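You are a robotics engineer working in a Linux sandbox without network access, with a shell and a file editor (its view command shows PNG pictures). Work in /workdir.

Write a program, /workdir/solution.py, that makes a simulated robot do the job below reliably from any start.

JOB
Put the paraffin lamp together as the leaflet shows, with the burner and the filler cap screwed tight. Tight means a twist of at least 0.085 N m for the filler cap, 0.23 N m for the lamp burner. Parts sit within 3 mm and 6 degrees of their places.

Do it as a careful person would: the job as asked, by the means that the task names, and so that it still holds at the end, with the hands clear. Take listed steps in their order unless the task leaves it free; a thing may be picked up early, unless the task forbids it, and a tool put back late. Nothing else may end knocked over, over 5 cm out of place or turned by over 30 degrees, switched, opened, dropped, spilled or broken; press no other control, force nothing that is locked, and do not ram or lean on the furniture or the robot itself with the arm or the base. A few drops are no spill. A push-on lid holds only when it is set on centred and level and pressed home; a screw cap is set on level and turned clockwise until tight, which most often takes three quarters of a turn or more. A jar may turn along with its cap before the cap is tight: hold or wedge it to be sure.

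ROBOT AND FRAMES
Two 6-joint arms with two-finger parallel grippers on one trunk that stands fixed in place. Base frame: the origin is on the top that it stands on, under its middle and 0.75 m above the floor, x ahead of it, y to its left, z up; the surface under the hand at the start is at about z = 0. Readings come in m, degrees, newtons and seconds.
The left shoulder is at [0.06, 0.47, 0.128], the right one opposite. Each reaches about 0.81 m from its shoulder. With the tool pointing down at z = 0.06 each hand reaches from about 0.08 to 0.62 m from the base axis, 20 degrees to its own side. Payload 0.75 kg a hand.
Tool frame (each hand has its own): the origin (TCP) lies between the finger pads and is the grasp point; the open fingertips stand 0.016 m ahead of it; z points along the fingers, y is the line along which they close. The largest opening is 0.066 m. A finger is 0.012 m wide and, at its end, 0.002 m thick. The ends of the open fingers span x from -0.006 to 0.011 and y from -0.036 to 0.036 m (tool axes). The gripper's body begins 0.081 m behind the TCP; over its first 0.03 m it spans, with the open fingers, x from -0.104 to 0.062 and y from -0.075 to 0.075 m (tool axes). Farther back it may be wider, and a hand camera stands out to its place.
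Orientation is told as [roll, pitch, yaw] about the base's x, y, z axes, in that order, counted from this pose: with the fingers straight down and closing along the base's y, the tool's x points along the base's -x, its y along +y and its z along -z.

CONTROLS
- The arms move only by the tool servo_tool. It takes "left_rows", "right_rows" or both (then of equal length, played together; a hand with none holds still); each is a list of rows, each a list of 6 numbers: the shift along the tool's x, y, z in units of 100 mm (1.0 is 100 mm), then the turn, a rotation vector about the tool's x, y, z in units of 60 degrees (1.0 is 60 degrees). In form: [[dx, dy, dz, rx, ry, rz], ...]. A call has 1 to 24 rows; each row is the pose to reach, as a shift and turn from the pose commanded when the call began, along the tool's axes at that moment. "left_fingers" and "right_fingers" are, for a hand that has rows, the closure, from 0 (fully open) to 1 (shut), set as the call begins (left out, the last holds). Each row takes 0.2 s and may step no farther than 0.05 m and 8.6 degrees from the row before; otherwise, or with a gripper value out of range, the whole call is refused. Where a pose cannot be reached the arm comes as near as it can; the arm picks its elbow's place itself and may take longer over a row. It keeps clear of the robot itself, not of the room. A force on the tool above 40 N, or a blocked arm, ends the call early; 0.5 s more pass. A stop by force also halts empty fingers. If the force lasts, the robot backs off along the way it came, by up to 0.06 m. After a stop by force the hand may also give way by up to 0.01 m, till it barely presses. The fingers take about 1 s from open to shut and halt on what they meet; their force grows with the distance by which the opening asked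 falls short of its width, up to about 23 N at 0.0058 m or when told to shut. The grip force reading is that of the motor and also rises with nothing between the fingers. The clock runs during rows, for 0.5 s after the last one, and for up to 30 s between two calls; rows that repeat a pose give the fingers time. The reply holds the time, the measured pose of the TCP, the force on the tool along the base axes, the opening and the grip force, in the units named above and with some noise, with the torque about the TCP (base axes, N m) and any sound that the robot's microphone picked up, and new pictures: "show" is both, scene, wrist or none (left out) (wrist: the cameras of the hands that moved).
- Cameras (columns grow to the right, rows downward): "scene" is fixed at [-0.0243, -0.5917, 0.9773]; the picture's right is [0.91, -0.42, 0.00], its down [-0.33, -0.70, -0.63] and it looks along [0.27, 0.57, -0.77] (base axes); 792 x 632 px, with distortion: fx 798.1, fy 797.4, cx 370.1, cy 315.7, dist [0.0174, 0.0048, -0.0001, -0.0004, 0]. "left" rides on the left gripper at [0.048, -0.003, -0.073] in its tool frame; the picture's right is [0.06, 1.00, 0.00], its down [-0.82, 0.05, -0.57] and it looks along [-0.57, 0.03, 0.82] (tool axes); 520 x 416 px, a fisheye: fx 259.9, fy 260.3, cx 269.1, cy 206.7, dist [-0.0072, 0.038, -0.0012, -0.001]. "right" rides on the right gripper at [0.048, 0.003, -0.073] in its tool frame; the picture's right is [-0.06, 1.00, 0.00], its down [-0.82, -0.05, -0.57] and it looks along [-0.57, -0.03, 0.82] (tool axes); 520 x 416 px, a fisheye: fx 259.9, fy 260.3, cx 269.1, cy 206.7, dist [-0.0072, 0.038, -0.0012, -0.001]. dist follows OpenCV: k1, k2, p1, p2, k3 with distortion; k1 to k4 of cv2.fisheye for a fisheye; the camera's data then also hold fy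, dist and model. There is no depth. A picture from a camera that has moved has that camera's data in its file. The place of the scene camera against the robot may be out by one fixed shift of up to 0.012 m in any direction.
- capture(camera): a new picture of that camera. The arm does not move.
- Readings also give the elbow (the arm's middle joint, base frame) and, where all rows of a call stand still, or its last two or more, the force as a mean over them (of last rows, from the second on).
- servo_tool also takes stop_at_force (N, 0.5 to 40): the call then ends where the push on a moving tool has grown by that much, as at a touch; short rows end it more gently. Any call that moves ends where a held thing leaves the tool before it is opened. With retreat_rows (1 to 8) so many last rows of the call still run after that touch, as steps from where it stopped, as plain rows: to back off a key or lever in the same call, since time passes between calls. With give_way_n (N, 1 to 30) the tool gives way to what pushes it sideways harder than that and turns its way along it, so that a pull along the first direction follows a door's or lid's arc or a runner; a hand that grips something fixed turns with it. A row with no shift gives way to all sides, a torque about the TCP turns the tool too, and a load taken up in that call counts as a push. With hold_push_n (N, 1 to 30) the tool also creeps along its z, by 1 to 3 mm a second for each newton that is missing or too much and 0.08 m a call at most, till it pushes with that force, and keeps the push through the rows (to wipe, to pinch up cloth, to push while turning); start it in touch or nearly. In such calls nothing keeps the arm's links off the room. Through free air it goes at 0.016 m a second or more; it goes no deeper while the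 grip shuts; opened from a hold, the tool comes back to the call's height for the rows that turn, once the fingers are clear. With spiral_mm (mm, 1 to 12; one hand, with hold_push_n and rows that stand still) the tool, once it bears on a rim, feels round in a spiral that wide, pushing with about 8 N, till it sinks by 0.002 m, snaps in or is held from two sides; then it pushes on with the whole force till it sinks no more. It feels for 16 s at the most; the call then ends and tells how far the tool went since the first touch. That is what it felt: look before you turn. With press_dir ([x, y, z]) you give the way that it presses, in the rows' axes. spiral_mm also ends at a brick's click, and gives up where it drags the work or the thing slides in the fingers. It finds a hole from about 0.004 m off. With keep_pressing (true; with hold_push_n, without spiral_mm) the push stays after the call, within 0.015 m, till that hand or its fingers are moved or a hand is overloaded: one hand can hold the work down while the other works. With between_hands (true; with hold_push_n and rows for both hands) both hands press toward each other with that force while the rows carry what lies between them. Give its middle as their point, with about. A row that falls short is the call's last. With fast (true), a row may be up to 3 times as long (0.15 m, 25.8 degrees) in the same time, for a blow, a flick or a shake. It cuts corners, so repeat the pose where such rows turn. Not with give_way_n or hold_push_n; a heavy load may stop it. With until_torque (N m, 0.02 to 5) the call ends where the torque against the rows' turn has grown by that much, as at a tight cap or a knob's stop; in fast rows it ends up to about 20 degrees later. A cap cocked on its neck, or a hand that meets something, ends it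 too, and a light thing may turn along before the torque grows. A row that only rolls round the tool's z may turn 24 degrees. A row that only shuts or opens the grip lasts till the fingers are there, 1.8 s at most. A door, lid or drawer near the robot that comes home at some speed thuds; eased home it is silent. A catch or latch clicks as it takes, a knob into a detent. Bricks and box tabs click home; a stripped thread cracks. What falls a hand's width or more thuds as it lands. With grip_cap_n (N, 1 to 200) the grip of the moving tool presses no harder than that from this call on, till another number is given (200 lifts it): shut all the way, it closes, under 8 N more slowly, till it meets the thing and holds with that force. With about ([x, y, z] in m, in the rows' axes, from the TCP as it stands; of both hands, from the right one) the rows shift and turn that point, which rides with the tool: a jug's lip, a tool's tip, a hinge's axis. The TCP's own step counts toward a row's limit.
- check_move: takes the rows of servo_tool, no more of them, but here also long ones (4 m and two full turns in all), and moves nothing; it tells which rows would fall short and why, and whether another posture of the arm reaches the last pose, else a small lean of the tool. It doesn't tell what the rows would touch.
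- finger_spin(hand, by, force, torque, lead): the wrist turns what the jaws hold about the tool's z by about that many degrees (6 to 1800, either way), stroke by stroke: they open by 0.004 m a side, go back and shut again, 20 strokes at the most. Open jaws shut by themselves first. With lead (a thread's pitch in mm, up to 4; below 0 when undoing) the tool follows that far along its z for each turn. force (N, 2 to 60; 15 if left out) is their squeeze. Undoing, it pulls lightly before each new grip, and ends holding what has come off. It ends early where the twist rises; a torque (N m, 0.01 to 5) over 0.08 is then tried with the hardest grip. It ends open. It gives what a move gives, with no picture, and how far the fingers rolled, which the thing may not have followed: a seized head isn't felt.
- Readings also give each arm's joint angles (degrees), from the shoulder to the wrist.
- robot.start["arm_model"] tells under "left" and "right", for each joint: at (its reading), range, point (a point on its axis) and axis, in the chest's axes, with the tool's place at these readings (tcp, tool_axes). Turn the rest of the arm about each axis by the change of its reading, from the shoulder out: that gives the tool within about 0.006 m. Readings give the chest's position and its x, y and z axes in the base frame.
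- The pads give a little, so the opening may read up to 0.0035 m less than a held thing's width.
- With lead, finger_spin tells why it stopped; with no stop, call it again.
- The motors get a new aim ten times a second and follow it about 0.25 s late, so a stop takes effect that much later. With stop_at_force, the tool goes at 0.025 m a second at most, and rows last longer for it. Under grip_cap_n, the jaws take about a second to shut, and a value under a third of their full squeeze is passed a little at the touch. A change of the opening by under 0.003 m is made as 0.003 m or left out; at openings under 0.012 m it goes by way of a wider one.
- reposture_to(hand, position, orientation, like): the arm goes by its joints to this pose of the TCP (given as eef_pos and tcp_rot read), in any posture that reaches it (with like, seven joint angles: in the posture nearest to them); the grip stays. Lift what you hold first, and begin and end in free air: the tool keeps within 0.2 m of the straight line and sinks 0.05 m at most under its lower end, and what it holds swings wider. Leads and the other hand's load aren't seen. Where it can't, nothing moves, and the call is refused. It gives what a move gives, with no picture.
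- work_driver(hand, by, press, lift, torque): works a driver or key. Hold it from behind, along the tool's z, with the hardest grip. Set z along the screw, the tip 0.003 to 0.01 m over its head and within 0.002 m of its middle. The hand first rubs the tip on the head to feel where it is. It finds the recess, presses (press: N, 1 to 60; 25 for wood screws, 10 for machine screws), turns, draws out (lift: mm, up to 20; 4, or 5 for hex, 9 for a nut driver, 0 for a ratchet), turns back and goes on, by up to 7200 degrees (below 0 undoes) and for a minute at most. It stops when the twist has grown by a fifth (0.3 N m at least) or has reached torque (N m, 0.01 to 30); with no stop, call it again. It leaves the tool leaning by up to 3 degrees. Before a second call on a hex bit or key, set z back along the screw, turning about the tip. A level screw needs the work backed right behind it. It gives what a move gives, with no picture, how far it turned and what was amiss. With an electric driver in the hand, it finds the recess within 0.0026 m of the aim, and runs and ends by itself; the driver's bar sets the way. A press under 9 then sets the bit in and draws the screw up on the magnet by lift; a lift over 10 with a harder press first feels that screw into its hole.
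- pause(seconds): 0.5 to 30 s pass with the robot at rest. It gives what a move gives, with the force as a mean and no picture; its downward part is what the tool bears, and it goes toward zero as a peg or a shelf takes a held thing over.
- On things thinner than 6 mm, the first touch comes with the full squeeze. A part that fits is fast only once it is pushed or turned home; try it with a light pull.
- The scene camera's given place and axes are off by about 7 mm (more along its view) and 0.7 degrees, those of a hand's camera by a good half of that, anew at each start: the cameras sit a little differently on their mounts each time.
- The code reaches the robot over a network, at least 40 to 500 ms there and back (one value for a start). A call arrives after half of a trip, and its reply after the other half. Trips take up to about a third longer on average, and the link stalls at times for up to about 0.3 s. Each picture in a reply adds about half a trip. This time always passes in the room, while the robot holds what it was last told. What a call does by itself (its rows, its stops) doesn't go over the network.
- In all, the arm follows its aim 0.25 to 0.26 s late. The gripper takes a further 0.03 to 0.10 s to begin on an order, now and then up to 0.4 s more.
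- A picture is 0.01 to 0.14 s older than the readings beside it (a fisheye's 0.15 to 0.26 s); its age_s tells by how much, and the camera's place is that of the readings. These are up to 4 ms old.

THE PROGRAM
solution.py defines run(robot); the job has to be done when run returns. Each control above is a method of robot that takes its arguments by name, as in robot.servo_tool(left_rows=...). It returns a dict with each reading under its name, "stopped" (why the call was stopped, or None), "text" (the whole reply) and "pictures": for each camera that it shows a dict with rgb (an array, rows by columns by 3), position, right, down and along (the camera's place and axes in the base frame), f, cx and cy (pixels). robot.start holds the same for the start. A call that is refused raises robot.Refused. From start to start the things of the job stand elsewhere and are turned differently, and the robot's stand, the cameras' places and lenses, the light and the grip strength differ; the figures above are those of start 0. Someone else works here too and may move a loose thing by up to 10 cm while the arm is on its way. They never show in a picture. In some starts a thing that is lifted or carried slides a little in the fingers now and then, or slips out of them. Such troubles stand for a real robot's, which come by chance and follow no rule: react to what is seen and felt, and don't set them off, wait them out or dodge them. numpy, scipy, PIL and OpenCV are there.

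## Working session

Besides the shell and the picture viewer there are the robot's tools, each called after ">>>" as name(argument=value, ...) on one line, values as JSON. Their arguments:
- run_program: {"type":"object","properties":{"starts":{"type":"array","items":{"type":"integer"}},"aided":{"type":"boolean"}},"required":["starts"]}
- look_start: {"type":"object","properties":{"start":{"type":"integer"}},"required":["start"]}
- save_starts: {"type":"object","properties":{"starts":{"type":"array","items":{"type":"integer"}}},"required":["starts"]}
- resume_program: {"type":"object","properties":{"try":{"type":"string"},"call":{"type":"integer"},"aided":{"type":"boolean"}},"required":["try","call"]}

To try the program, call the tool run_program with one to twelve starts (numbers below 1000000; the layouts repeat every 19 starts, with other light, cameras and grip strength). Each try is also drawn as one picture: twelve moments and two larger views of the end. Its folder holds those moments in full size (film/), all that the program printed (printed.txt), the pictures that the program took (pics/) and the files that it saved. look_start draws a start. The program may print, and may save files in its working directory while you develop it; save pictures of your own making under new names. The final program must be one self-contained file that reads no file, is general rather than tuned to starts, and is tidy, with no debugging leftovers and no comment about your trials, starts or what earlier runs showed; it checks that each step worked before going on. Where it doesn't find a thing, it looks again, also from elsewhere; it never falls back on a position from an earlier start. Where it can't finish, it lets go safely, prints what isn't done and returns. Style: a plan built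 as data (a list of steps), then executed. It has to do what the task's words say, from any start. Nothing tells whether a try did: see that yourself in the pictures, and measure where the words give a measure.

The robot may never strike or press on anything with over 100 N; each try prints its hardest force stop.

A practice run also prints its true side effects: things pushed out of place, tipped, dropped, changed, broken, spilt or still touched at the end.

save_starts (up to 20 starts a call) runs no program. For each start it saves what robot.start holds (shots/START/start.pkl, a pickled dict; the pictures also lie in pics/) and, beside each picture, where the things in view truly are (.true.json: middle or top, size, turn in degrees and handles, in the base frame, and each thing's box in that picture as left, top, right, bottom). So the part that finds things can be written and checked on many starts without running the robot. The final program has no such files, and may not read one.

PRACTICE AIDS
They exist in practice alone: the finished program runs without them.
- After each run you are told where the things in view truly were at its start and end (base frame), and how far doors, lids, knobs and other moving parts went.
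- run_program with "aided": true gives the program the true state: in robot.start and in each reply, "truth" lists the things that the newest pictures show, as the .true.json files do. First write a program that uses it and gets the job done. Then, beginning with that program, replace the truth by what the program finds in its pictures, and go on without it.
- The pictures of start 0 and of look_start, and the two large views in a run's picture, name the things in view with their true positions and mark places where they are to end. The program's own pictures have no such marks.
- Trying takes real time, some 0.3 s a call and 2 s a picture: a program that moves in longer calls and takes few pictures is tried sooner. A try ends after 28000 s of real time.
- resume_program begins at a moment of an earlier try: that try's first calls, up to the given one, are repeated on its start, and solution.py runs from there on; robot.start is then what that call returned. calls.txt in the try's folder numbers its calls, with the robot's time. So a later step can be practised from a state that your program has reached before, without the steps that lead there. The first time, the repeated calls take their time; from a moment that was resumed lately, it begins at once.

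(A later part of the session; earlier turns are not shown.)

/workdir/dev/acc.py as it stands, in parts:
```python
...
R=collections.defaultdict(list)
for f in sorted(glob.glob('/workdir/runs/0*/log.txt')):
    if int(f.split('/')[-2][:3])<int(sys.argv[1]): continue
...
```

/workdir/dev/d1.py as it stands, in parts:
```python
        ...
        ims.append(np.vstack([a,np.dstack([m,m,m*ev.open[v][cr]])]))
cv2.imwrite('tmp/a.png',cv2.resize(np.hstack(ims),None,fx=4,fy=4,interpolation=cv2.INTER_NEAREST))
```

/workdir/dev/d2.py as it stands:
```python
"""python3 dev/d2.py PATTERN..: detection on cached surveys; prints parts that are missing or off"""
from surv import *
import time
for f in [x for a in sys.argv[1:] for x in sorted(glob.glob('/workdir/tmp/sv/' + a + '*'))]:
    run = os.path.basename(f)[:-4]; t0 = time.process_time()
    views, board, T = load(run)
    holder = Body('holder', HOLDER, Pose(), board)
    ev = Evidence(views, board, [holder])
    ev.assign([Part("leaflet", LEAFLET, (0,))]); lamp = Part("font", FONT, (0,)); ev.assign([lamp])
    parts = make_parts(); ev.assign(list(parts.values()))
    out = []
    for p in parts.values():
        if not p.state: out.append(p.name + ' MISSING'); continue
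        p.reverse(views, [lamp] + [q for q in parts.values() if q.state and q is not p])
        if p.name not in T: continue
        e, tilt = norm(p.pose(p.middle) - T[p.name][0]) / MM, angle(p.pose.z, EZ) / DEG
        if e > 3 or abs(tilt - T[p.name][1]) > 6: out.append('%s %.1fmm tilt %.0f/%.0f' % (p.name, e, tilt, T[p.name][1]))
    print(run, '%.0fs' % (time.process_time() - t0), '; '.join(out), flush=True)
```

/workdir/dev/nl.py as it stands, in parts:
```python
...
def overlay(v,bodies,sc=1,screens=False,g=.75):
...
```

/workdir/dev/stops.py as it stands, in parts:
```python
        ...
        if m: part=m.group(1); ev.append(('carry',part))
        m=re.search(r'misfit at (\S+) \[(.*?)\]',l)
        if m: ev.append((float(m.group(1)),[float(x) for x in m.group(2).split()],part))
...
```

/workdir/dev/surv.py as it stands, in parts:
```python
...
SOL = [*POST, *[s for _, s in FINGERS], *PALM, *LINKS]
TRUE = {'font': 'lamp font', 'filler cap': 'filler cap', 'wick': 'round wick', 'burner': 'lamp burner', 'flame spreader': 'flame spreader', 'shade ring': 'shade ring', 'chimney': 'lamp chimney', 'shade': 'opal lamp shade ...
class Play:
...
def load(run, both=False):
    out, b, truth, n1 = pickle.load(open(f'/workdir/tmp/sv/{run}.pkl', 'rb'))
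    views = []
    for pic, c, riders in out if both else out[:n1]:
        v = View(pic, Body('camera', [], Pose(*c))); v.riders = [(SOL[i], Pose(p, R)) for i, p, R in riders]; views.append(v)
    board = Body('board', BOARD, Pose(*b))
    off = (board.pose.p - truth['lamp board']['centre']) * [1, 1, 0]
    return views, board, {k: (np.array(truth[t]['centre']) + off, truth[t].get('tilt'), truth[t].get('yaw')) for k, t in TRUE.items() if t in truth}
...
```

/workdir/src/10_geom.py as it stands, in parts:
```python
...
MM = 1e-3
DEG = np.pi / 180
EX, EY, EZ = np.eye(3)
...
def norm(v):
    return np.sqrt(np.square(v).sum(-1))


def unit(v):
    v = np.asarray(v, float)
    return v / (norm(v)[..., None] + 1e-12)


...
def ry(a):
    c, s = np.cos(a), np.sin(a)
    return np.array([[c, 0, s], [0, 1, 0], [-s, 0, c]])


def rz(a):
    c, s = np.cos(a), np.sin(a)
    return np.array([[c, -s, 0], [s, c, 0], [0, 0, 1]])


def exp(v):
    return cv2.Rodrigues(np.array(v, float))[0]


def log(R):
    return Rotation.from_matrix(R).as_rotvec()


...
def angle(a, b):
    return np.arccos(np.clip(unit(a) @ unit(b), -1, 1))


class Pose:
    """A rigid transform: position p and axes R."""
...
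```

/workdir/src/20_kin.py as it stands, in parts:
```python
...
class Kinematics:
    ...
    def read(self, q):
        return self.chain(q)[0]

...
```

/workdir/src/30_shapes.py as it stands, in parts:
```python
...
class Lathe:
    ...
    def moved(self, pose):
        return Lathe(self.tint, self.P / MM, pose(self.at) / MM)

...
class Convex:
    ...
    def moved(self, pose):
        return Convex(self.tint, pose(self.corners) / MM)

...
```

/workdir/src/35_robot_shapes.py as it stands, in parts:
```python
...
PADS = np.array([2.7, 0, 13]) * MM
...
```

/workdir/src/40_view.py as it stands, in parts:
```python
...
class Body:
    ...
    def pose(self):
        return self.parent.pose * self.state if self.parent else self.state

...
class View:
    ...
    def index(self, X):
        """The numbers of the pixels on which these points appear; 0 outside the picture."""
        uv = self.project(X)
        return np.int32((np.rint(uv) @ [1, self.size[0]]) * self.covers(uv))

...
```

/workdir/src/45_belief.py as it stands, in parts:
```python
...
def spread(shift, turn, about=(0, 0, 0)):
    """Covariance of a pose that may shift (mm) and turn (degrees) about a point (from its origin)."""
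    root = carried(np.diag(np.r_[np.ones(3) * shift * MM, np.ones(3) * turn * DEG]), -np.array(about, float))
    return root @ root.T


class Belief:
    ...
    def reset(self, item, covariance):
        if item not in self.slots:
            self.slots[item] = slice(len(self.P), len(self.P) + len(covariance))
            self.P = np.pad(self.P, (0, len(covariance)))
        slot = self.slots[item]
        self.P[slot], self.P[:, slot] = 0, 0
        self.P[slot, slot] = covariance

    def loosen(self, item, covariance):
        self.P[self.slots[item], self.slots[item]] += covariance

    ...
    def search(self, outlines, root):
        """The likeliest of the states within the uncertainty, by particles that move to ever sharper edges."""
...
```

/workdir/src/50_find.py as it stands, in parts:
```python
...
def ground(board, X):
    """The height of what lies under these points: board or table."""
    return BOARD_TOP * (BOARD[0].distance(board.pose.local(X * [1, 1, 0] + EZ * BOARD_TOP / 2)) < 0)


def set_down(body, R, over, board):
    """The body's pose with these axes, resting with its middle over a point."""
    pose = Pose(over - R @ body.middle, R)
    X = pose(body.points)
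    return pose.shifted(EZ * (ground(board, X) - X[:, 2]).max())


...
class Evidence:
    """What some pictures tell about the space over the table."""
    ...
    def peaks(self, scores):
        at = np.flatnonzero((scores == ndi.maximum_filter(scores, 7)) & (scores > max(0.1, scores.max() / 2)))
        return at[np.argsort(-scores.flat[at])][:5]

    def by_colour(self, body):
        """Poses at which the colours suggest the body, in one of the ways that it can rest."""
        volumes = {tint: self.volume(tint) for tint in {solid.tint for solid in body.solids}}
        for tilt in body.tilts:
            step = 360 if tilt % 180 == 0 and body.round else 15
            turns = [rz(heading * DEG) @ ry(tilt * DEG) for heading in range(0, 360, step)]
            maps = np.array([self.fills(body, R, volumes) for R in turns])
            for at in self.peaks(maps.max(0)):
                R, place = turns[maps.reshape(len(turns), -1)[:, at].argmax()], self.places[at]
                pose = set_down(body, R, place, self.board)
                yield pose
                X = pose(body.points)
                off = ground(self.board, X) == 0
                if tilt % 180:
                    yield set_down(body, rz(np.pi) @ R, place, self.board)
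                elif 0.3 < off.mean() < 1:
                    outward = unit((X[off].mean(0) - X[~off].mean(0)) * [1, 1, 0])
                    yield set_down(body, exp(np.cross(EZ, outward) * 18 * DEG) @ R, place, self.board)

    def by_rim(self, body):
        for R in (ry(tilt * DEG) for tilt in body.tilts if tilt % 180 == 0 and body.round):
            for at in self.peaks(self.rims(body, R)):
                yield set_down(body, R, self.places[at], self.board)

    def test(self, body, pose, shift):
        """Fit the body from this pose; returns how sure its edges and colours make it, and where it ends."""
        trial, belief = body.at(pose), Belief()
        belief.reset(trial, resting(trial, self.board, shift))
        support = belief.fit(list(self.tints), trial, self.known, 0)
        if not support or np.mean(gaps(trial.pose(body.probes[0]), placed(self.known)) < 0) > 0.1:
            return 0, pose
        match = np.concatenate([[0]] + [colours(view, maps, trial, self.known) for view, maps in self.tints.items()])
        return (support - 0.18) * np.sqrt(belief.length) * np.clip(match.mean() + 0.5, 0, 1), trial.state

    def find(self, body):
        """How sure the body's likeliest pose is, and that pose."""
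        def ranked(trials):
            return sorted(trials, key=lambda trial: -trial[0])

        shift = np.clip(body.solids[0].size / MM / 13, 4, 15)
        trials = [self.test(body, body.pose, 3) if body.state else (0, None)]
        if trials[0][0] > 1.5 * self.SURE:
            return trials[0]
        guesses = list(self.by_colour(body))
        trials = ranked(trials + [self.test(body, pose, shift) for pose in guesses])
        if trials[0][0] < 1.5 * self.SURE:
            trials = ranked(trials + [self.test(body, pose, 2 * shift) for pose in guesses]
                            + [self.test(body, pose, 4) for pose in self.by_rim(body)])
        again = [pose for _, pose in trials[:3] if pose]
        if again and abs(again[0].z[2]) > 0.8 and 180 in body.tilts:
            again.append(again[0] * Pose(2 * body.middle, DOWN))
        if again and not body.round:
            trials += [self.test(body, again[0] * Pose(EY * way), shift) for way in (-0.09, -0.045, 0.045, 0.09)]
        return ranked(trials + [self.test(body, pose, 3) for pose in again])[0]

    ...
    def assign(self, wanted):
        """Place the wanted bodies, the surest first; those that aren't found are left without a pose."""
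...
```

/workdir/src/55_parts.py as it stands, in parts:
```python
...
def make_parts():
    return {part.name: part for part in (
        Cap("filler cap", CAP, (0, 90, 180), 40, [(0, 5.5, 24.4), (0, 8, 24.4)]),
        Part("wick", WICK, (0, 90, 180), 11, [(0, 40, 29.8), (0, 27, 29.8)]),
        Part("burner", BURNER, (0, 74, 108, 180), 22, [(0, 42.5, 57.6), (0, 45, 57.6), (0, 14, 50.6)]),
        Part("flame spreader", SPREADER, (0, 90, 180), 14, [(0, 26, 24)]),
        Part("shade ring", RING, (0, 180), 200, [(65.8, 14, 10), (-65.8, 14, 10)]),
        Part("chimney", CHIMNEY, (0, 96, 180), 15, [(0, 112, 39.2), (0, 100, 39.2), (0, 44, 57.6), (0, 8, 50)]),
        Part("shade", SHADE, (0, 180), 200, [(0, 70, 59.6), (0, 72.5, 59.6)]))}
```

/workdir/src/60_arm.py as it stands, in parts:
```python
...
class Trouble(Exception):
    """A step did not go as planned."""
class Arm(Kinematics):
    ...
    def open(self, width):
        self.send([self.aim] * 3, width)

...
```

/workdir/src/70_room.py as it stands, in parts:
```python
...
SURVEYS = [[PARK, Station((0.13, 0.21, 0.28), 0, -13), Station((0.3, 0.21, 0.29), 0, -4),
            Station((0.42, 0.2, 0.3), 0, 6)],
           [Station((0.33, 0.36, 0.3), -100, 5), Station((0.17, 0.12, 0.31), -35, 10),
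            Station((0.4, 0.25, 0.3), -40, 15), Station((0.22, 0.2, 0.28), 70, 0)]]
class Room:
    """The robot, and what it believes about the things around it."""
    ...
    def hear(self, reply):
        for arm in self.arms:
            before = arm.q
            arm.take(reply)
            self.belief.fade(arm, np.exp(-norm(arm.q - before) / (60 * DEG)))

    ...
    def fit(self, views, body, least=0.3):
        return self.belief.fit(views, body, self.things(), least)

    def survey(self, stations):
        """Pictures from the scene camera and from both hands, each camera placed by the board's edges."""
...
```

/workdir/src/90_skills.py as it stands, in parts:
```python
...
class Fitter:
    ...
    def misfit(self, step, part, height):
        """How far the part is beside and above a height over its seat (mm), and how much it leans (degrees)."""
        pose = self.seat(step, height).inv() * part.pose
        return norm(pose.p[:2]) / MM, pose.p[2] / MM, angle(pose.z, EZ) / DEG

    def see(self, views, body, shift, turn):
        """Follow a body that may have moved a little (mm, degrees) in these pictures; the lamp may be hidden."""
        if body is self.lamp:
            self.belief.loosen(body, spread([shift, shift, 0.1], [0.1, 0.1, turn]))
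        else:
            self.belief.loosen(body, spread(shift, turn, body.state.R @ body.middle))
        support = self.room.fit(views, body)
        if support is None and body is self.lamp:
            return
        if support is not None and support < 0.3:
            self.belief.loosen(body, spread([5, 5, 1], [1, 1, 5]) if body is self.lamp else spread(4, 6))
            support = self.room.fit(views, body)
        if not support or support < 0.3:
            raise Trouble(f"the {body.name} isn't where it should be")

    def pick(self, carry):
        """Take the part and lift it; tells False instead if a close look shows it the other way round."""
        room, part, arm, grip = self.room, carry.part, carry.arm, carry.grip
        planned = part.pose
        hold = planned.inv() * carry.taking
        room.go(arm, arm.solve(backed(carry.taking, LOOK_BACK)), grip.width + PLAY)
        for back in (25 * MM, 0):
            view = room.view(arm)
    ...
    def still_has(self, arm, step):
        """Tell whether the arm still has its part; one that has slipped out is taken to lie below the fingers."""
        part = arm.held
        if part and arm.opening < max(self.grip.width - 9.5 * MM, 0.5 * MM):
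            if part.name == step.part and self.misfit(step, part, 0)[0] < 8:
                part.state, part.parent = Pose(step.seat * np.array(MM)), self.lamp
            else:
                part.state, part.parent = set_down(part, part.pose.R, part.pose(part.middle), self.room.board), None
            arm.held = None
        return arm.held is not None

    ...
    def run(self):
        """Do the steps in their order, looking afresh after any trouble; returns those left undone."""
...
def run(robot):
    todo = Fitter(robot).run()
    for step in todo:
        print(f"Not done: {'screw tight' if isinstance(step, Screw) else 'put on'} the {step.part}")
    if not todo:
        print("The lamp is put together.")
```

```bash
cd /workdir && python3 - <<'EOF'
import re
p='src/50_find.py'; s=open(p).read()
old=s[s.index("            for at in self.peaks(maps.max(0)):\n                R, place = turns"):s.index("    def by_rim")]
new='''            for rank, at in enumerate(self.peaks(maps.max(0))):
                R, place = turns[maps.reshape(len(turns), -1)[:, at].argmax()], self.places[at]
                around = (body.points - body.middle) @ R.T * [1, 1, 0]
                off = ground(self.board, place + around + 8 * MM * unit(around)) == 0
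                changes = [np.zeros(3)]
                if tilt % 180:
                    changes += [EZ * turn for turn in range(0, 360, 180 if rank else 30)[1:]]
                elif 0.3 < off.mean() < 1:
                    changes += [np.cross(EZ, unit(around[off].mean(0))) * lean for lean in (18, 40)]
                for change in changes:
                    yield set_down(body, exp(change * DEG) @ R, place, self.board)

'''
s=s.replace(old,new); open(p,'w').write(s)
EOF
sed -n 1,130p src/10_geom.py | grep -n "def unit" -A4; grep -n "def exp" -A4 src/10_geom.py; export OMP_NUM_THREADS=1; (python3 dev/d2.py 043_start22 043_start234 043_start236 > tmp/d2a.txt 2>&1 &  python3 dev/d2.py 043_start237 043_start239 043_start24 > tmp/d2b.txt 2>&1; wait); cat tmp/d2a.txt tmp/d2b.txt
```

```text
31:def unit(v):
32-    v = np.asarray(v, float)
33-    return v / (norm(v)[..., None] + 1e-12)
34-
35-
59:def exp(v):
60-    return cv2.Rodrigues(np.array(v, float))[0]
61-
62-
63-def log(R):
043_start228 33s 
043_start229 32s filler cap 2.3mm tilt 26/39; wick 3.0mm tilt 89/90; burner 3.4mm tilt 1/0; flame spreader 3.0mm tilt 180/180; chimney 4.6mm tilt 96/96
043_start234 44s filler cap 1.2mm tilt 7/0; flame spreader MISSING
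043_start236 30s chimney 3.3mm tilt 96/96
043_start237 30s filler cap 2.0mm tilt 26/37; chimney 3.1mm tilt 97/96
043_start239 37s 
043_start242 28s filler cap 0.8mm tilt 140/41
043_start243 30s 
```

```bash
cd /workdir && export OMP_NUM_THREADS=1; python3 dev/d1.py 043_start234 "flame spreader"
```

```text
10 (array([ 0.1 , -0.29,  0.02]), 180, -50.0)
0 near truth 0.86 max 0.86 [(array([ 100., -285.]), 0.86), (array([195., 225.]), 0.69), (array([170., 115.]), 0.64), (array([ 215., -450.]), 0.53), (array([ 240., -210.]), 0.45)]
90 near truth 0.92 max 0.92 [(array([ 100., -275.]), 0.92), (array([ 100., -295.]), 0.88), (array([200., 225.]), 0.73), (array([ 210., -455.]), 0.7), (array([570., -60.]), 0.67)]
180 near truth 0.98 max 0.98 [(array([ 100., -285.]), 0.98), (array([200., 225.]), 0.71), (array([ 240., -205.]), 0.67), (array([170., 115.]), 0.64), (array([ 210., -455.]), 0.59)]
0 3.4 [-0.83 -1.46 -0.29] [ 0. -0. -1.]
45 3.4 [-0.83 -1.46 -0.29] [ 0. -0. -1.]
90 3.4 [-0.83 -1.46 -0.29] [ 0. -0. -1.]
135 3.4 [-0.83 -1.46 -0.29] [ 0. -0. -1.]
180 3.4 [-0.83 -1.46 -0.29] [ 0. -0. -1.]
225 3.4 [-0.83 -1.46 -0.29] [ 0. -0. -1.]
270 3.4 [-0.83 -1.46 -0.29] [ 0. -0. -1.]
315 3.4 [-0.83 -1.46 -0.29] [ 0. -0. -1.]
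```

```bash
cd /workdir && grep -n "plan chimney" runs/043_start236/log.txt | head; awk '/plan chimney/{f++} f>=1' runs/043_start236/log.txt | cut -c1-170 | grep -v "see font\|settled\|route" | head -90
```

```text
446:[1441 c856 2001s] plan chimney
559:[1684 c1051 2338s] plan chimney
[1441 c856 2001s] plan chimney
[1442 c856 2001s] CARRY chimney right grip z 112 beta 56 cost 0.5+0.9 to seat q [140.    5.  138.6 -31.2  71.  -28.7] [ 62.8   5.9  91.6  17.3  28.4 -24. ]
[1449 c861 2020s]   see chimney #112 sup 0.55 moved [-0.1  0.4 -1.6] 0.8 terr [-2.  -1.9  0.2] tilt 96/96 yaw -88.0
[1452 c864 2027s]   see chimney #113 sup 0.53 moved [-0.   0.   0.9] 0.3 terr [-2.  -1.8  0.7] tilt 96/96 yaw -88.0
[1454 c866 2033s]   shut right 39.699999999999996 12.6
[1458 c868 2037s]   see chimney #114 sup 0.72 moved [-1.2 -0.1 -0.4] 0.3 terr [-1.9 -1.4  0.7] tilt 95/96 yaw -88.0
[1484 c877 2074s] WATCH (array([-178.8,   74.1,   44.5]), array([ 89.6,  -3.9, 110.3, -41.6,  61. ,  82.3])) own [-26.8 -91.  155.5]
[1486 c879 2074s]   see chimney #115 sup 0.49 moved [-4.   0.4 -6.4] 0.0 terr [-5.1  0.3 -1.9] tilt 0/1 yaw -164.0
[1489 c882 2077s]   see chimney #116 sup 0.51 moved [-0.3  0.  -0.1] 0.2 terr [-4.8  0.6 -2.1] tilt 1/1 yaw -164.0
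[1489 c882 2077s]   misfit at 54 [ 0.5 -3.3  0.6] [ 0.1 -0.5]
[1499 c892 2090s]   see chimney #117 sup 0.45 moved [-0.2 -0.7 -0.1] 0.4 terr [-4.4  0.5 -1. ] tilt 1/0 yaw -164.0
[1499 c892 2090s]   misfit at 20 [2.8 3.7 0.5] [-1.8  2.2]
[1503 c897 2094s]   see chimney #118 sup 0.49 moved [-0.  -0.1 -0. ] 0.1 terr [-4.3  0.1 -1.5] tilt 0/0 yaw -164.0
[1503 c897 2094s]   misfit at 20 [ 1.3 -0.8  0.3] [ 1.3 -0.4]
[1508 c902 2100s]   see chimney #119 sup 0.49 moved [-0.4 -0.9  0.1] 0.4 terr [-2.9 -0.1 -0.2] tilt 1/1 yaw -164.0
[1508 c902 2100s]   misfit at 9 [3.5 5.6 0.5] [-2.2  2.7]
[1513 c905 2105s]   see chimney #120 sup 0.49 moved [-0.1  0.2  2.4] 0.5 terr [-2.8 -1.   1.9] tilt 2/1 yaw -164.0
[1515 c908 2108s]   see chimney #121 sup 0.49 moved [-0.2  0.2  0.3] 0.2 terr [-3.4 -0.6  2.1] tilt 1/1 yaw -165.0
[1515 c908 2108s]   misfit at 54 [2.4 1.9 0.7] [-1.4  1.9]
[1523 c918 2118s]   see chimney #122 sup 0.52 moved [ 0.2  0.2 -0.1] 0.1 terr [-3.  -0.7  2.2] tilt 1/1 yaw -165.0
[1523 c918 2118s]   misfit at 54 [4.1 2.  0.6] [-0.9  4. ]
[1528 c923 2122s]   see chimney #123 sup 0.48 moved [-0.1 -0.4 -0. ] 0.2 terr [-2.7 -0.9  1.8] tilt 0/0 yaw -165.0
[1528 c923 2122s]   misfit at 54 [0.5 0.5 0.1] [-0.1 -0.5]
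[1532 c927 2127s]   see chimney #124 sup 0.54 moved [ 0.   0.1 -0.3] 0.2 terr [-2.8 -0.5  1.1] tilt 1/1 yaw -165.0
[1532 c927 2127s]   misfit at 20 [2.9 0.9 0.6] [-2.9  0.2]
[1536 c931 2131s]   see chimney #125 sup 0.52 moved [-0.1  0.   0.3] 0.1 terr [-2.2 -0.2  0.9] tilt 0/0 yaw -165.0
[1536 c931 2131s]   misfit at 20 [ 0.6 -0.4  0. ] [ 0.5 -0.1]
[1542 c938 2138s]   see chimney #126 sup 0.48 moved [-0.5 -1.3  0.1] 0.7 terr [-2.4 -0.4  1.8] tilt 1/1 yaw -165.0
[1542 c938 2138s]   misfit at 9 [3.1 7.6 0.3] [-1.7  2.6]
[1547 c941 2142s]   see chimney #127 sup 0.53 moved [ 0.3 -0.4  0.9] 0.2 terr [-1.6 -0.5  1.9] tilt 1/1 yaw -165.0
[1550 c944 2145s]   see chimney #128 sup 0.52 moved [-0.   0.1  0.1] 0.2 terr [-2.3 -0.6  2.2] tilt 0/0 yaw -165.0
[1550 c944 2145s]   misfit at 54 [ 2.2 -1.   0.4] [1.8 1.3]
[1556 c951 2152s]   see chimney #129 sup 0.49 moved [-0.3  0.3  0.3] 0.1 terr [-2.1 -0.8  1.8] tilt 1/1 yaw -165.0
[1556 c951 2152s]   misfit at 54 [0.9 1.5 0.2] [-0.5  0.7]
[1563 c959 2162s]   see chimney #130 sup 0.55 moved [ 0.  -0.2 -0.2] 0.2 terr [-1.5 -0.3  2.5] tilt 0/0 yaw -165.0
[1563 c959 2162s]   misfit at 20 [0.8 0.1 0.1] [-0.7 -0.2]
[1570 c965 2169s]   see chimney #131 sup 0.50 moved [-0.7 -2.4  0. ] 1.3 terr [-1.4 -0.3  1.7] tilt 0/0 yaw -165.0
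[1570 c965 2169s]   misfit at 9 [2.1 7.3 0.4] [-1.3  1.7]
[1574 c968 2173s]   see chimney #132 sup 0.52 moved [1.7 0.1 0.7] 0.5 terr [-0.7 -0.2  2.6] tilt 1/1 yaw -166.0
[1577 c971 2176s]   see chimney #133 sup 0.52 moved [-0.9 -0.3  0.1] 0.3 terr [-1.2 -0.1  2. ] tilt 1/0 yaw -166.0
[1577 c971 2176s]   misfit at 54 [1.7 2.6 0.4] [ 0.2 -1.7]
[1584 c979 2185s]   see chimney #134 sup 0.53 moved [-0.  -0.4  0.1] 0.4 terr [-0.8 -0.7  1.5] tilt 0/0 yaw -166.0
[1584 c979 2185s]   misfit at 20 [1.7 0.1 0.4] [-0.8  1.6]
[1589 c983 2190s]   see chimney #135 sup 0.52 moved [-0.1 -0.4  0.1] 0.2 terr [-0.9 -0.6  1.5] tilt 1/1 yaw -166.0
[1589 c983 2190s]   misfit at 9 [4.2 7.1 0.9] [-4.   1.2]
[1593 c986 2195s]   see chimney #136 sup 0.52 moved [0.3 0.2 1.2] 0.5 terr [-1.5 -0.8  2.3] tilt 2/2 yaw -166.0
[1596 c989 2197s]   see chimney #137 sup 0.52 moved [-0.1 -0.1 -0.3] 0.1 terr [-0.8 -0.3  2.3] tilt 1/1 yaw -166.0
[1596 c989 2197s]   misfit at 54 [1.5 2.  0.6] [0.1 1.5]
[1600 c994 2203s]   see chimney #138 sup 0.56 moved [ 0.1 -0.1 -0.2] 0.4 terr [-1.4  0.3  2.1] tilt 0/0 yaw -166.0
[1600 c994 2203s]   misfit at 20 [ 2.1 -0.4  0.2] [-0.7 -1.9]
[1604 c998 2207s]   see chimney #139 sup 0.54 moved [0.1 0.1 0.1] 0.0 terr [-1.4 -0.6  1.5] tilt 0/0 yaw -166.0
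[1604 c998 2207s]   misfit at 20 [1.3 1.1 0.1] [ 1.  -0.9]
[1608 c1002 2212s]   see chimney #140 sup 0.48 moved [-0.8 -2.7 -0.1] 1.5 terr [-0.6  0.3  1.7] tilt 1/1 yaw -166.0
[1608 c1002 2212s]   misfit at 9 [2.2 7.3 0.6] [-0.6  2.1]
chimney: the chimney doesn't go in
[1611 c1003 2216s] LET GO
[1631 c1014 2245s]   see chimney #141 sup 0.64 moved [-0.1 -0.4 -0. ] 0.4 terr [ 0.3 -0.6  0.5] tilt 6/6 yaw -118.0
[1635 c1019 2252s]   see chimney #142 sup 0.65 moved [ 0.  -0.1 -0. ] 0.2 terr [ 0.8 -1.4 -0.6] tilt 0/0 yaw -117.0
[1641 c1025 2263s]   see chimney #143 sup 0.52 moved [-0.7  1.4  0.1] 1.8 terr [ 0.9 -1.5 -0.8] tilt 2/0 yaw -118.0
[1681 c1050 2338s] LOCATED board [323.   41.4   0.1] [  7.3   9.2   8.7   7.1   9.3   3.7   8.9   7.3   7.    7.6   8.1   7.    8.2   8.    7.4 -10.  -10.    9.4   9.4   
     leaflet [632.4 316.9 131. ] terr [ 2.4 -0.5 -2. ] tilt 1/0 yaw -80.0
     font [291.7  41.9 104.1] terr [-0.4 -0.4  1.1] tilt 0/0 yaw -91.0
     chimney [420.4 -59.3  79.6] terr [0.4 0.3 0.6] tilt 0/0 yaw -118.0
     shade [355.7 325.8  52.5] terr [-0.3  1.4  0.5] tilt 0/0 yaw -95.0
[1684 c1051 2338s] plan chimney
[1685 c1051 2338s] CARRY chimney right grip z 100 beta 34 cost 0.3+0.4 to seat q [48.7 18.2 92.7  0.9 36.2 -5.8] [ 71.5  20.7  61.3 -17.9  69.4  28.9]
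[1689 c1054 2356s]   see chimney #145 sup 0.53 moved [-0.1  0.5 -0.5] 0.1 terr [0.2 0.9 0.2] tilt 0/0 yaw -118.0
[1692 c1056 2361s]   see chimney #146 sup 0.52 moved [-0.8 -0.8  0.3] 0.3 terr [-0.3  0.3  0.4] tilt 0/0 yaw -118.0
[1695 c1060 2369s]   shut right 39.4 12.4
[1698 c1062 2372s]   see chimney #147 sup 0.56 moved [-0.6  1.3 -0.2] 0.8 terr [-0.9 -0.2  0.3] tilt 0/0 yaw -118.0
[1712 c1068 2392s] WATCH (array([-65.9, 184. ,  46.3]), array([ 51.7, -20.6, 126.6,  25.1,  34.9, -35.7])) own [-57.2 -56.8 189.9]
[1714 c1070 2392s]   see chimney #148 sup 0.23 moved [0. 0. 0.] 0.0 terr [-3.  -0.6 41.3] tilt 1/1 yaw -139.0
chimney: the chimney isn't where it should be
[1714 c1070 2392s] LET GO
[1730 c1078 2407s] STOPPED servo_tool stopped in row 7 (right hand): the held thing left the tool; the commanded pose is now the measured one
chimney: the right arm stopped: stopped in row 7 (right hand): the held thing left the tool; the commanded pose is now the measured one
[1730 c1079 2411s] LET GO
[1731 c1081 2413s]   misfit at 0 [58.9 73.3  8.8] [-57.2 -14. ]
[1847 c1130 2578s] LOCATED board [323.1  41.4   0.2] [7.5 9.6 9.6 7.5 9.5 9.2 9.3 9.5 8.8 9.3 9.4 9.5 7.5 9.  8.8 8.5 9.5 9.1 8.7 9.7 9.5] mem 526
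     leaflet [631.3 316.9 132. ] terr [ 1.3 -0.5 -1. ] tilt 1/0 yaw -80.0
     font [292.   42.  103.8] terr [-0.1 -0.3  0.8] tilt 0/0 yaw -91.0
     chimney None 
     shade [355.8 325.8  52.4] terr [-0.2  1.4  0.4] tilt 0/0 yaw -95.0
chimney: the chimney is not in sight
[1847 c1130 2578s] LET GO
Not done: put on the chimney
Not done: put on the shade
```

```bash
cd /workdir && ls runs/043_start236 runs/043_start236/ov | tail -22; python3 - <<'EOF'
import pickle
f=open('/workdir/runs/043_start236/replies.pkl','rb'); pickle.load(f); i=0; last=None
while True:
    try: n,k,r=pickle.load(f)
    except EOFError: break
    i+=1
    if i>1060 and not isinstance(r,str):
        t=[t for t in r.get('truth') or [] if t['name']=='lamp chimney']
        print(i,n,k.get('camera',''),r.get('right_opening'),r.get('clock'), t and (t[0]['centre'],t[0]['tilt']) ) if i<1090 else None
        if t: last=t
print(last)
EOF
```

```text
131_chimney.jpg
132_chimney.jpg
133_chimney.jpg
134_chimney.jpg
135_chimney.jpg
136_chimney.jpg
137_chimney.jpg
138_chimney.jpg
139_chimney.jpg
140_chimney.jpg
141_chimney.jpg
142_chimney.jpg
143_chimney.jpg
144_survey.jpg
145_chimney.jpg
146_chimney.jpg
147_chimney.jpg
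148_chimney.jpg
149_survey.jpg
150_survey.jpg
151_survey.jpg
152_survey.jpg
1061 servo_tool  0.0394 2371.8 ([0.419, -0.062, 0.117], 0)
1062 capture right None None ([0.419, -0.062, 0.117], 0)
1063 servo_tool  0.0376 2377.1 ([0.384, 0.033, 0.27], 14)
1064 servo_tool  0.0376 2381.2 ([0.293, 0.042, 0.247], 1)
1065 capture right None None ([0.293, 0.042, 0.247], 1)
1066 capture scene None None ([0.293, 0.042, 0.247], 1)
1067 servo_tool  0.0376 2387.2 ([0.293, 0.042, 0.245], 1)
1068 servo_tool  0.0376 2392.2 ([0.292, 0.042, 0.244], 1)
1069 capture right None None ([0.292, 0.042, 0.244], 1)
1070 capture left None None ([0.292, 0.042, 0.243], 1)
1071 reposture_to  0.0376 2394.2 ([0.292, 0.042, 0.243], 1)
1072 reposture_to  0.0376 2395.1 ([0.292, 0.042, 0.238], 1)
1073 capture scene None None ([0.292, 0.042, 0.238], 1)
1074 capture left None None ([0.292, 0.042, 0.238], 1)
1075 capture right None None ([0.292, 0.042, 0.238], 1)
1076 servo_tool  0.0376 2402.2 ([0.291, 0.042, 0.236], 1)
1077 servo_tool  0.0376 2407.1 ([0.291, 0.042, 0.235], 1)
1078 servo_tool  0.0045 2410.4 ([0.277, 0.058, 0.238], 9)
1079 reposture_to  0.0 2411.4 ([0.277, 0.058, 0.238], 9)
1080 reposture_to  0.0 2412.4 ([0.277, 0.058, 0.238], 9)
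1081 reposture_to  0.0 2413.4 ([0.277, 0.058, 0.238], 9)
1082 servo_tool  0.0658 2418.6 ([0.277, 0.058, 0.238], 9)
1083 servo_tool  0.0658 2423.6 ([0.277, 0.058, 0.238], 9)
1084 servo_tool  0.0658 2428.6 ([0.277, 0.058, 0.238], 9)
1085 capture scene None None ([0.277, 0.058, 0.238], 9)
1086 capture left None None ([0.277, 0.058, 0.238], 9)
1087 servo_tool  0.0658 2433.7 ([0.277, 0.058, 0.238], 9)
1088 servo_tool  0.0658 2437.8 ([0.277, 0.058, 0.238], 9)
1089 capture left None None ([0.277, 0.058, 0.238], 9)
[{'name': 'lamp chimney', 'centre': [0.277, 0.058, 0.238], 'size': [0.058, 0.055, 0.134], 'yaw': -125.0, 'tilt': 9, 'foot_top_z': [0.166, 0.309]}]
```

```bash
cd /workdir && cat > dev/ins.py <<'EOF'
"""python3 dev/ins.py RUN..: per carry to the seat: part, arm, beta, number of lower attempts"""
import sys,glob,re,collections
first={'filler cap':26,'wick':72,'burner':72,'flame spreader':35,'shade ring':54,'chimney':54,'shade':130}
T=collections.defaultdict(list)
for d in [x for a in sys.argv[1:] for x in sorted(glob.glob('/workdir/runs/'+a+'*/log.txt'))]:
    cur=None; run=d.split('/')[-2]
    def done(ok):
        if cur and cur['n']: T[cur['part'],cur['arm'],cur['beta']].append(str(cur['n'])+('' if ok else 'F')+('(%s)'%run.replace('_start',':') if cur['n']>1 or not ok else ''))
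    for l in open(d):
        m=re.search(r'CARRY (.*) (left|right) grip z (\d+) beta (-?\d+).*to seat',l)
        if m: done(False); cur=dict(part=m[1],arm=m[2],beta=int(m[4]),n=0,last=None); continue
        if not cur: continue
        m=re.search(r'misfit at (\S+)',l)
        if m:
            h=float(m[1])
            if h==first[cur['part']] and cur['last']!=h: cur['n']+=1
            cur['last']=h
        if 'JOINED' in l or 'STROKE' in l: done(True); cur=None
        elif 'LET GO' in l: done(False); cur=None
for k in sorted(T):
    v=T[k]; print(k,'%dx1'%v.count('1'),*[x for x in v if x!='1'])
EOF
python3 dev/ins.py 035 036 037 038 039 041 042 043 044
```

```text
('burner', 'left', 11) 19x1 1F(042:208)
('burner', 'left', 23) 7x1 1F(042:220)
('burner', 'right', 23) 24x1 2(035:24) 1F(042:215) 1F(042:218)
('burner', 'right', 34) 5x1
('chimney', 'left', -34) 0x1 4(039:112) 1F(039:131)
('chimney', 'left', -23) 1x1
('chimney', 'left', 11) 8x1 3(041:209) 2(043:228) 4(043:242)
('chimney', 'left', 23) 27x1 2(035:35) 3(039:80) 2(041:210) 1F(042:217) 1F(042:227)
('chimney', 'left', 56) 3x1 2(037:40) 3(038:93)
('chimney', 'right', -45) 0x1 2(043:237)
('chimney', 'right', 56) 4x1 2(037:43) 5F(043:236)
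('filler cap', 'left', -56) 2x1
('filler cap', 'left', -45) 5x1
('filler cap', 'left', -11) 0x1 1F(042:208)
('filler cap', 'left', 0) 6x1
('filler cap', 'left', 11) 23x1 1F(042:217) 1F(042:220) 1F(042:227)
('filler cap', 'left', 23) 1x1 1F(042:218)
('filler cap', 'left', 56) 1x1
('filler cap', 'right', -68) 1x1
('filler cap', 'right', -56) 1x1 2(038:74)
('filler cap', 'right', -45) 1x1 2(043:228)
('filler cap', 'right', -11) 0x1 2(043:237)
('filler cap', 'right', 0) 1x1
('filler cap', 'right', 11) 3x1 1F(042:215) 2(042:218)
('filler cap', 'right', 23) 4x1
('filler cap', 'right', 56) 2x1
('filler cap', 'right', 79) 1x1
('flame spreader', 'left', -68) 3x1
('flame spreader', 'left', -56) 3x1 1F(042:217)
('flame spreader', 'left', 0) 1x1
('flame spreader', 'left', 11) 17x1 3(035:29) 1F(042:227)
('flame spreader', 'left', 45) 1x1
('flame spreader', 'right', -45) 2x1
('flame spreader', 'right', -34) 1x1
('flame spreader', 'right', 23) 21x1
('flame spreader', 'right', 34) 3x1
('flame spreader', 'right', 56) 1x1
('flame spreader', 'right', 90) 1x1
('shade', 'left', -34) 2x1
('shade', 'left', -23) 1x1
('shade', 'left', 23) 15x1
('shade', 'left', 34) 36x1 1F(042:208) 1F(042:215) 1F(042:218) 1F(042:220)
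('shade ring', 'left', 0) 3x1
('shade ring', 'left', 11) 1x1
('shade ring', 'right', -11) 2x1 4(038:41)
('shade ring', 'right', 11) 30x1 2(036:28) 1F(042:208) 1F(042:215) 1F(042:218) 1F(042:220)
('shade ring', 'right', 23) 17x1 1F(037:74)
('wick', 'left', -90) 1x1
('wick', 'left', -79) 4x1
('wick', 'left', -68) 1x1
('wick', 'left', -56) 1x1
('wick', 'left', -11) 1x1
('wick', 'left', 0) 11x1
('wick', 'left', 11) 23x1 1F(042:217) 1F(042:227)
('wick', 'left', 23) 1x1
('wick', 'left', 56) 2x1
('wick', 'left', 79) 1x1
('wick', 'right', -79) 1x1 2(043:228)
('wick', 'right', 23) 6x1 2(039:99)
('wick', 'right', 56) 1x1
```

```bash
cd /workdir && cat > dev/chim.py <<'EOF'
import sys,re,numpy as np
np.set_printoptions(precision=1,suppress=True)
part=sys.argv[1]
for run in sys.argv[2:]:
    print(run); on=False; f=c=None
    for l in open(f'/workdir/runs/{run}/log.txt'):
        if 'CARRY '+part in l and 'to seat' in l: on=True
        if not on: continue
        if 'JOINED' in l or 'LET GO' in l: on=False
        if 'WATCH' in l: print('  ',l.split('WATCH')[1].strip()[:130])
        m=re.search(r'see (font|%s) .*sup (\S+).*terr \[(.*?)\] tilt (\S+)'%part,l)
        if m:
            v=np.array(m[3].split(),float)
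            if m[1]=='font': f=v
            else: c=v; sup=m[2]; tilt=m[4]
        m=re.search(r'misfit at (\S+) (.*)',l)
        if m and float(m[1])<50: print('    h',m[1],m[2],'err',c-f,sup,tilt)
EOF
python3 dev/chim.py chimney 041_start209 043_start242 039_start80 039_start112
```

```text
041_start209
   (array([-156. , -161.9,   53.4]), array([ 83.4,   1.2, 102.4, -32.6,  44.7,  51. ])) own [-36.   40.7 209.9]
    h 20 [ 1.6 -0.9  0.6] [-1.  -1.2] err [0.6 0.6 1.7] 0.63 1/1
    h 9 [1.3 7.2 0.6] [ 0.5 -1.1] err [0.1 1.3 1.7] 0.63 0/0
    h 20 [ 0.5 -0.1  0.2] [ 0.2 -0.5] err [-0.1  0.9  1.4] 0.64 0/0
    h 9 [1.2 7.1 0.6] [ 0.8 -0.9] err [0.1 0.9 1.6] 0.64 0/1
    h 20 [0.9 0.  0.2] [0.8 0.1] err [0.3 1.2 1.6] 0.63 0/0
    h 9 [0.9 1.4 0.3] [-0.4  0.8] err [-0.2  1.   0.9] 0.60 1/1
    h 0 [0.8 0.3 0. ] [-0.4  0.7] err [-0.4  0.3  0.8] 0.61 1/1
    h 0 [0.8 0.3 0. ] [-0.4  0.7] err [-0.4  0.3  0.8] 0.61 1/1
    h 0 [ 1.1 -0.   0.7] [-1.   0.4] err [0.  0.7 1.5] 0.63 0/0
043_start242
   (array([-185. , -123.6,   53.7]), array([ 89. ,  11.3,  90.2, -40.7,  58.1,  68.5])) own [-41.5  48.5 211.9]
    h 20 [ 1.9 -2.2  0.6] [ 0.6 -1.8] err [-0.9  0.4  1.3] 0.67 1/1
    h 9 [1.8 6.4 0.4] [ 0.9 -1.6] err [-1.1 -0.2  1. ] 0.64 0/0
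    h 20 [ 1.7 -2.5  0. ] [1.1 1.3] err [-0.8  0.2  1. ] 0.64 1/0
    h 9 [2.1 6.2 1.3] [1.9 1. ] err [-0.8  0.7  0.7] 0.64 1/1
    h 20 [ 1.1 -2.6  0.3] [0.9 0.6] err [-1.3  0.4  0.8] 0.65 0/0
    h 9 [2.5 6.1 0.8] [1.9 1.7] err [-1.   0.5  0.7] 0.65 1/1
    h 20 [ 0.9 -0.6  0.2] [0.1 0.9] err [-1.5  0.3  0.9] 0.66 1/0
    h 9 [1.1 0.4 0.2] [-1.1 -0.2] err [-1.5  1.   0.9] 0.65 0/0
    h 0 [ 0.7 -0.3  0.3] [-0.5 -0.6] err [-1.   0.6  1.1] 0.66 1/0
    h 0 [ 0.7 -0.3  0.3] [-0.5 -0.6] err [-1.   0.6  1.1] 0.66 1/0
    h 0 [0.6 0.1 0.3] [-0.5 -0.3] err [-1.1  1.5  1.6] 0.65 0/0
    h 0 [0.6 0.1 0.3] [-0.5 -0.3] err [-1.1  1.5  1.6] 0.65 0/0
039_start80
   (array([ -67. , -183.7,   43.9]), array([ 62.3,  -5.8, 112.8,  12.5,  32. , -15.2])) own [-44.7  56.2 206.6]
    h 20 [ 0.9 -4.   0.4] [-0.2 -0.9] err [0.3 1.6 1.5] 0.62 1/1
    h 9 [1.9 6.9 0.6] [1.1 1.5] err [0.3 1.4 1.4] 0.61 1/1
    h 20 [ 0.9 -0.5  0.1] [0.9 0.3] err [0.2 0.7 1. ] 0.64 0/0
    h 9 [1.6 6.7 1.3] [1.5 0.7] err [0.2 0.4 1.2] 0.63 1/1
    h 20 [0.7 0.4 0.3] [0.1 0.7] err [-0.1  0.4  0.8] 0.61 0/0
    h 9 [ 0.6 -0.3  0.1] [-0.5  0.4] err [0.4 0.7 1.2] 0.60 0/0
    h 0 [0.7 0.3 0. ] [-0.1  0.7] err [0.5 0.5 1.8] 0.58 0/0
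    h 0 [0.7 0.3 0. ] [-0.1  0.7] err [0.5 0.5 1.8] 0.58 0/0
    h 0 [ 1.  -0.   0.5] [-0.5  0.9] err [-0.1  0.5  1.5] 0.60 0/0
039_start112
   (array([ 127.2, -149.8,   45.5]), array([ 44.6,  39.6,  45.7,  44. ,  88.5, -81.3])) own [  5.1   0.7 245.7]
    h 20 [ 5.8 20.8  3.2] [5.1 2.7] err [-4.   6.4  1.2] 0.45 3/10
    h 20 [ 1.5 14.4  2. ] [0.8 1.3] err [-1.7  2.2  2.9] 0.47 2/5
    h 20 [ 2.1 -0.3  0.7] [-0.6  2. ] err [-1.8  1.3  2.2] 0.52 1/4
    h 20 [2.5 0.1 0.6] [0.6 2.4] err [-1.4  1.2  1.6] 0.53 1/3
    h 20 [3.4 0.2 1.3] [1.7 2.9] err [-0.4  0.4  1.7] 0.56 1/2
    h 9 [3.6 6.6 1.5] [2.5 2.5] err [-0.5  0.   1.1] 0.76 1/2
    h 20 [ 1.4 -0.4  0.2] [-1.4 -0.2] err [-0.1 -0.1  2.1] 0.74 0/0
    h 9 [ 0.4 -0.8  0.2] [-0.4 -0.1] err [ 0.4 -0.3  1.7] 0.76 0/0
    h 0 [1.2 0.4 0.2] [-0.9  0.9] err [0.  0.1 1.9] 0.78 0/0
    h 0 [1.2 0.4 0.2] [-0.9  0.9] err [0.  0.1 1.9] 0.78 0/0
    h 0 [1.4 0.4 0.1] [-1.4  0.1] err [0.1 0.  1.9] 0.64 0/0
```

```bash
cd /workdir && cat > dev/sup.py <<'EOF'
"""supports of held parts against their true error"""
import sys,glob,re,collections,numpy as np
np.set_printoptions(precision=2,suppress=True,linewidth=200)
S=collections.defaultdict(list); bad=[]
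for d in [x for a in sys.argv[1:] for x in sorted(glob.glob('/workdir/runs/'+a+'*/log.txt'))]:
    held=None; run=d.split('/')[-2]
    for l in open(d):
        m=re.search(r'CARRY (.*) (left|right) grip',l)
        if m: part=m[1]; held=None
        if '  shut' in l and held is None: held=part
        if 'JOINED' in l or 'STROKE' in l or 'LET GO' in l: held=False
        m=re.search(r' c(\d+) .*see (.*) #(\d+) sup (\S+) moved \[(.*?)\] (\S+) terr \[(.*?)\] tilt (\d+)/(\d+)',l)
        if m and m[2]==held:
            e=np.array(m[7].split(),float); dt=abs(int(m[8])-int(m[9]))
            if np.linalg.norm(e)>6 or dt>6: bad.append((run,m[1],held,m[3],m[4],e,dt))
            else: S[held].append(float(m[4]))
for k,v in S.items(): print(k,len(v),np.percentile(v,[0,1,5,25,50,90]))
last=None
for b in bad:
    print(*b)
EOF
python3 dev/sup.py 036 037 038 039 041 043 044 | cut -c1-120 | head -70
```

```text
filler cap 401 [0.31 0.4  0.45 0.5  0.55 0.65]
wick 391 [0.41 0.44 0.5  0.56 0.6  0.65]
burner 385 [0.36 0.38 0.4  0.43 0.46 0.51]
flame spreader 346 [0.31 0.39 0.5  0.61 0.66 0.76]
shade ring 369 [0.36 0.43 0.45 0.48 0.5  0.55]
chimney 463 [0.33 0.43 0.48 0.56 0.6  0.67]
shade 384 [0.3  0.49 0.52 0.58 0.61 0.71]
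037_start40 331 burner 36 0.40 [-2.6 -6.5  0.9] 0
037_start45 241 wick 23 0.41 [0.1 1.3 6.2] 1
037_start45 656 shade 81 0.62 [-4.1 -3.9  2.1] 0
037_start55 79 chimney 5 0.26 [-13.8   5.4   6.2] 10
037_start61 673 chimney 79 0.59 [1.3 6.5 1.3] 1
037_start74 88 chimney 6 0.22 [-13.2   5.6   3.9] 8
037_start74 767 shade ring 95 0.14 [ 1.6 -1.9 20.9] 4
037_start74 912 chimney 114 0.66 [-3.5 -4.7  3.3] 0
037_start74 969 shade 124 0.66 [-3.3 -4.6  2.5] 0
037_start74 972 shade 125 0.64 [-3.5 -4.2  2.8] 1
038_start55 44 chimney 6 0.39 [6.2 2.1 0.7] 6
038_start55 47 chimney 7 0.40 [6.1 2.1 0.8] 6
038_start59 578 chimney 68 0.56 [5.1 3.4 3.1] 0
038_start59 581 chimney 69 0.48 [4.4 3.4 2.7] 1
038_start74 700 chimney 92 0.64 [-3.8 -3.5  3.1] 0
039_start112 603 chimney 80 0.40 [-3.  -1.2  6.6] 8
039_start112 614 chimney 81 0.48 [-4.9  6.8  2.4] 5
039_start112 617 chimney 82 0.47 [-4.6  7.5  1.6] 7
039_start112 623 chimney 83 0.45 [-4.   5.8  0.7] 7
039_start112 630 chimney 85 0.47 [-3.2  3.8  3.7] 5
039_start112 633 chimney 86 0.48 [-3.8  3.3  3.7] 7
039_start112 668 chimney 95 0.72 [ 2.2 -5.   2.5] 0
039_start131 797 chimney 101 0.30 [  2.9  -1.4 -15.1] 2
039_start67 36 filler cap 4 0.56 [-1.8 -0.7 -0.8] 9
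039_start67 45 filler cap 5 0.52 [-1.1  0.2  0.7] 8
039_start67 48 filler cap 6 0.53 [-1.1  0.9  0.8] 9
039_start67 58 filler cap 7 0.55 [-0.9  0.7  1.2] 9
041_start206 665 shade 80 0.66 [-3.8 -4.6  1.4] 1
043_start229 168 filler cap 25 0.36 [-0.3  0.9 -2.6] 10
043_start229 177 filler cap 26 0.39 [-2.2 -0.1  1. ] 10
043_start229 180 filler cap 27 0.40 [-1.7 -0.2  0.8] 10
043_start229 186 filler cap 28 0.41 [-2.4 -0.3  0.3] 9
043_start229 808 chimney 102 0.34 [0.2 1.1 8.8] 0
043_start229 820 chimney 104 0.36 [-0.8 -1.5  6. ] 1
043_start229 831 chimney 105 0.31 [-0.8 -0.1  7.1] 0
043_start236 206 filler cap 27 0.39 [-0.2  0.5 -1.1] 96
043_start236 1070 chimney 148 0.23 [-3.  -0.6 41.3] 0
043_start237 149 filler cap 20 0.48 [-3.2 -1.   0.8] 9
043_start237 157 filler cap 21 0.49 [-1.6  1.5  2.7] 7
043_start237 160 filler cap 22 0.45 [-1.7  2.1  2.8] 7
043_start242 169 filler cap 25 0.71 [ 0.4  0.4 -0.4] 96
043_start243 850 shade 115 0.61 [-1.9  5.3  2.7] 1
043_start243 853 shade 116 0.60 [-2.3  5.   2.7] 0
```

```bash
cd /workdir && python3 - <<'EOF'
def sub(p, old, new):
    s=open(p).read(); assert s.count(old)==1, (p, old, s.count(old)); open(p,'w').write(s.replace(old,new))
# perched guesses
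sub('src/50_find.py', '''    def test(self, body, pose, shift):''', '''    def by_fall(self, body):
        """Poses of a body that may have come to rest beside its seat, on top of its parent."""
        for turn, lean in product(np.arange(0, 360, 45) * DEG, (5, 15)) if body.parent else ():
            way = rz(turn)
            yield Pose(body.pose.p + way @ [lean * MM, 0, 18 * MM], way @ ry(lean * DEG))

    def test(self, body, pose, shift):''')
sub('src/50_find.py', "guesses = list(self.by_colour(body))", "guesses = [*self.by_colour(body), *self.by_fall(body)]")
sub('src/55_parts.py', "(0, 96, 180), 15,", "(0, 96, 180), 24,")
sub('src/90_skills.py', "self.misfit(step, part, 0)[0] < 8:", "self.misfit(step, part, 0)[0] < 70:")
# slide search
sub('src/90_skills.py', '''            support = self.room.fit(views, body)
        if not support or support < 0.3:
            raise Trouble(f"the {body.name} isn't where it should be")
''', '''            support = self.room.fit(views, body)
        if support is not None and support < 0.42 and body.parent in self.room.arms:
            support = self.slid(views, body, max(support + 0.06, 0.36)) or support
        if not support or support < 0.3:
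            raise Trouble(f"the {body.name} isn't where it should be")

    def slid(self, views, part, least):
        """Look for a held part that has slid or swung down in the fingers; returns the share of its edges, if found."""
        down = np.r_[part.parent.pose.R[2], 0, 0, 0] * 20 * MM
        wider = np.outer(down, down) + spread(1, [1, 8, 1], PADS - part.state.p)
        self.belief.loosen(part, wider)
        support = self.room.fit(views, part, least)
        if support and support >= least:
            return support
        self.belief.loosen(part, -wider)
''')
EOF
cat > dev/perch.py <<'EOF'
from surv import *
import surv
run='043_start236'
def make2(run, n0):
    p = Play(run); room = p.room = Room(p)
    p.f.seek(0); pickle.load(p.f)
    for i in range(n0):
        n,k,r = pickle.load(p.f)
        if n!='capture' and not isinstance(r,str): room.hear(r)
    def visit(arm, station):
        while True:
            at = p.f.tell(); n, k, r = pickle.load(p.f)
            if n == 'capture': p.f.seek(at); break
            room.hear(r)
    room.visit = visit
    room.board.state = load(run)[1].pose; room.belief.reset(room.board, spread([2, 2, 0.2], [0.02, 0.02, .5]))
    room.belief.reset(room.scene, spread(7, 0.7))
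    return room, room.survey(SURVEYS[0]), p.truth
room, views, T = make2(run, 1084)
print(len(views), T['lamp chimney'])
ev = Evidence(views, room.board, [room.holder]); ev.assign([room.leaflet])
P = room.parts; lamp = room.lamp
for n, seat in (('filler cap',(52,0,109)),('wick',(0,0,108)),('burner',(0,0,108.3)),('flame spreader',(0,0,145)),('shade ring',(0,0,142))):
    lamp.solids = lamp.solids + [s.moved(Pose(np.array(seat)*MM)) for s in P.pop(n).solids]
ev.assign([lamp]); print(lamp.pose.p*1e3)
c = P['chimney']; c.state, c.parent = Pose(EZ*.142), lamp
for g in ev.by_fall(c):
    print([ '%.1f'%ev.test(c,g,s)[0] for s in (5.6,11)], end=' ')
s,p = ev.find(c); print('\n',s, p(c.middle)*1e3, angle(p.z,EZ)/DEG, room.board.pose.p*1e3, T['lamp board']['centre'])
c.state, c.parent = p, None
cv2.imwrite('tmp/a.png', np.vstack([np.hstack([cv2.resize(overlay(v,[c,lamp],1.5),(520,416)) for v in views[i:i+3]]) for i in (0,3,6)]))
EOF
export OMP_NUM_THREADS=1; python3 dev/perch.py
```

```text
9 {'name': 'lamp chimney', 'centre': [0.277, 0.058, 0.238], 'size': [0.058, 0.055, 0.134], 'yaw': -125.0, 'tilt': 9, 'foot_top_z': [0.166, 0.309]}
[290.87  42.85  13.45]
['4.7', '7.1'] ['0.1', '3.4'] ['4.4', '7.3'] ['0.9', '-0.1'] ['8.2', '8.3'] ['2.6', '8.2'] ['10.3', '10.1'] ['9.7', '9.5'] ['9.9', '6.6'] ['4.7', '6.2'] ['8.3', '9.3'] ['0.1', '7.3'] ['6.7', '6.4'] ['-0.5', '1.2'] ['3.5', '6.9'] ['0.3', '4.0'] 
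 9.893861523551129 [279.65  57.21 237.28] 7.693076431290408 [322.56  41.96   0.  ] [0.32, 0.041, 0.012]
```

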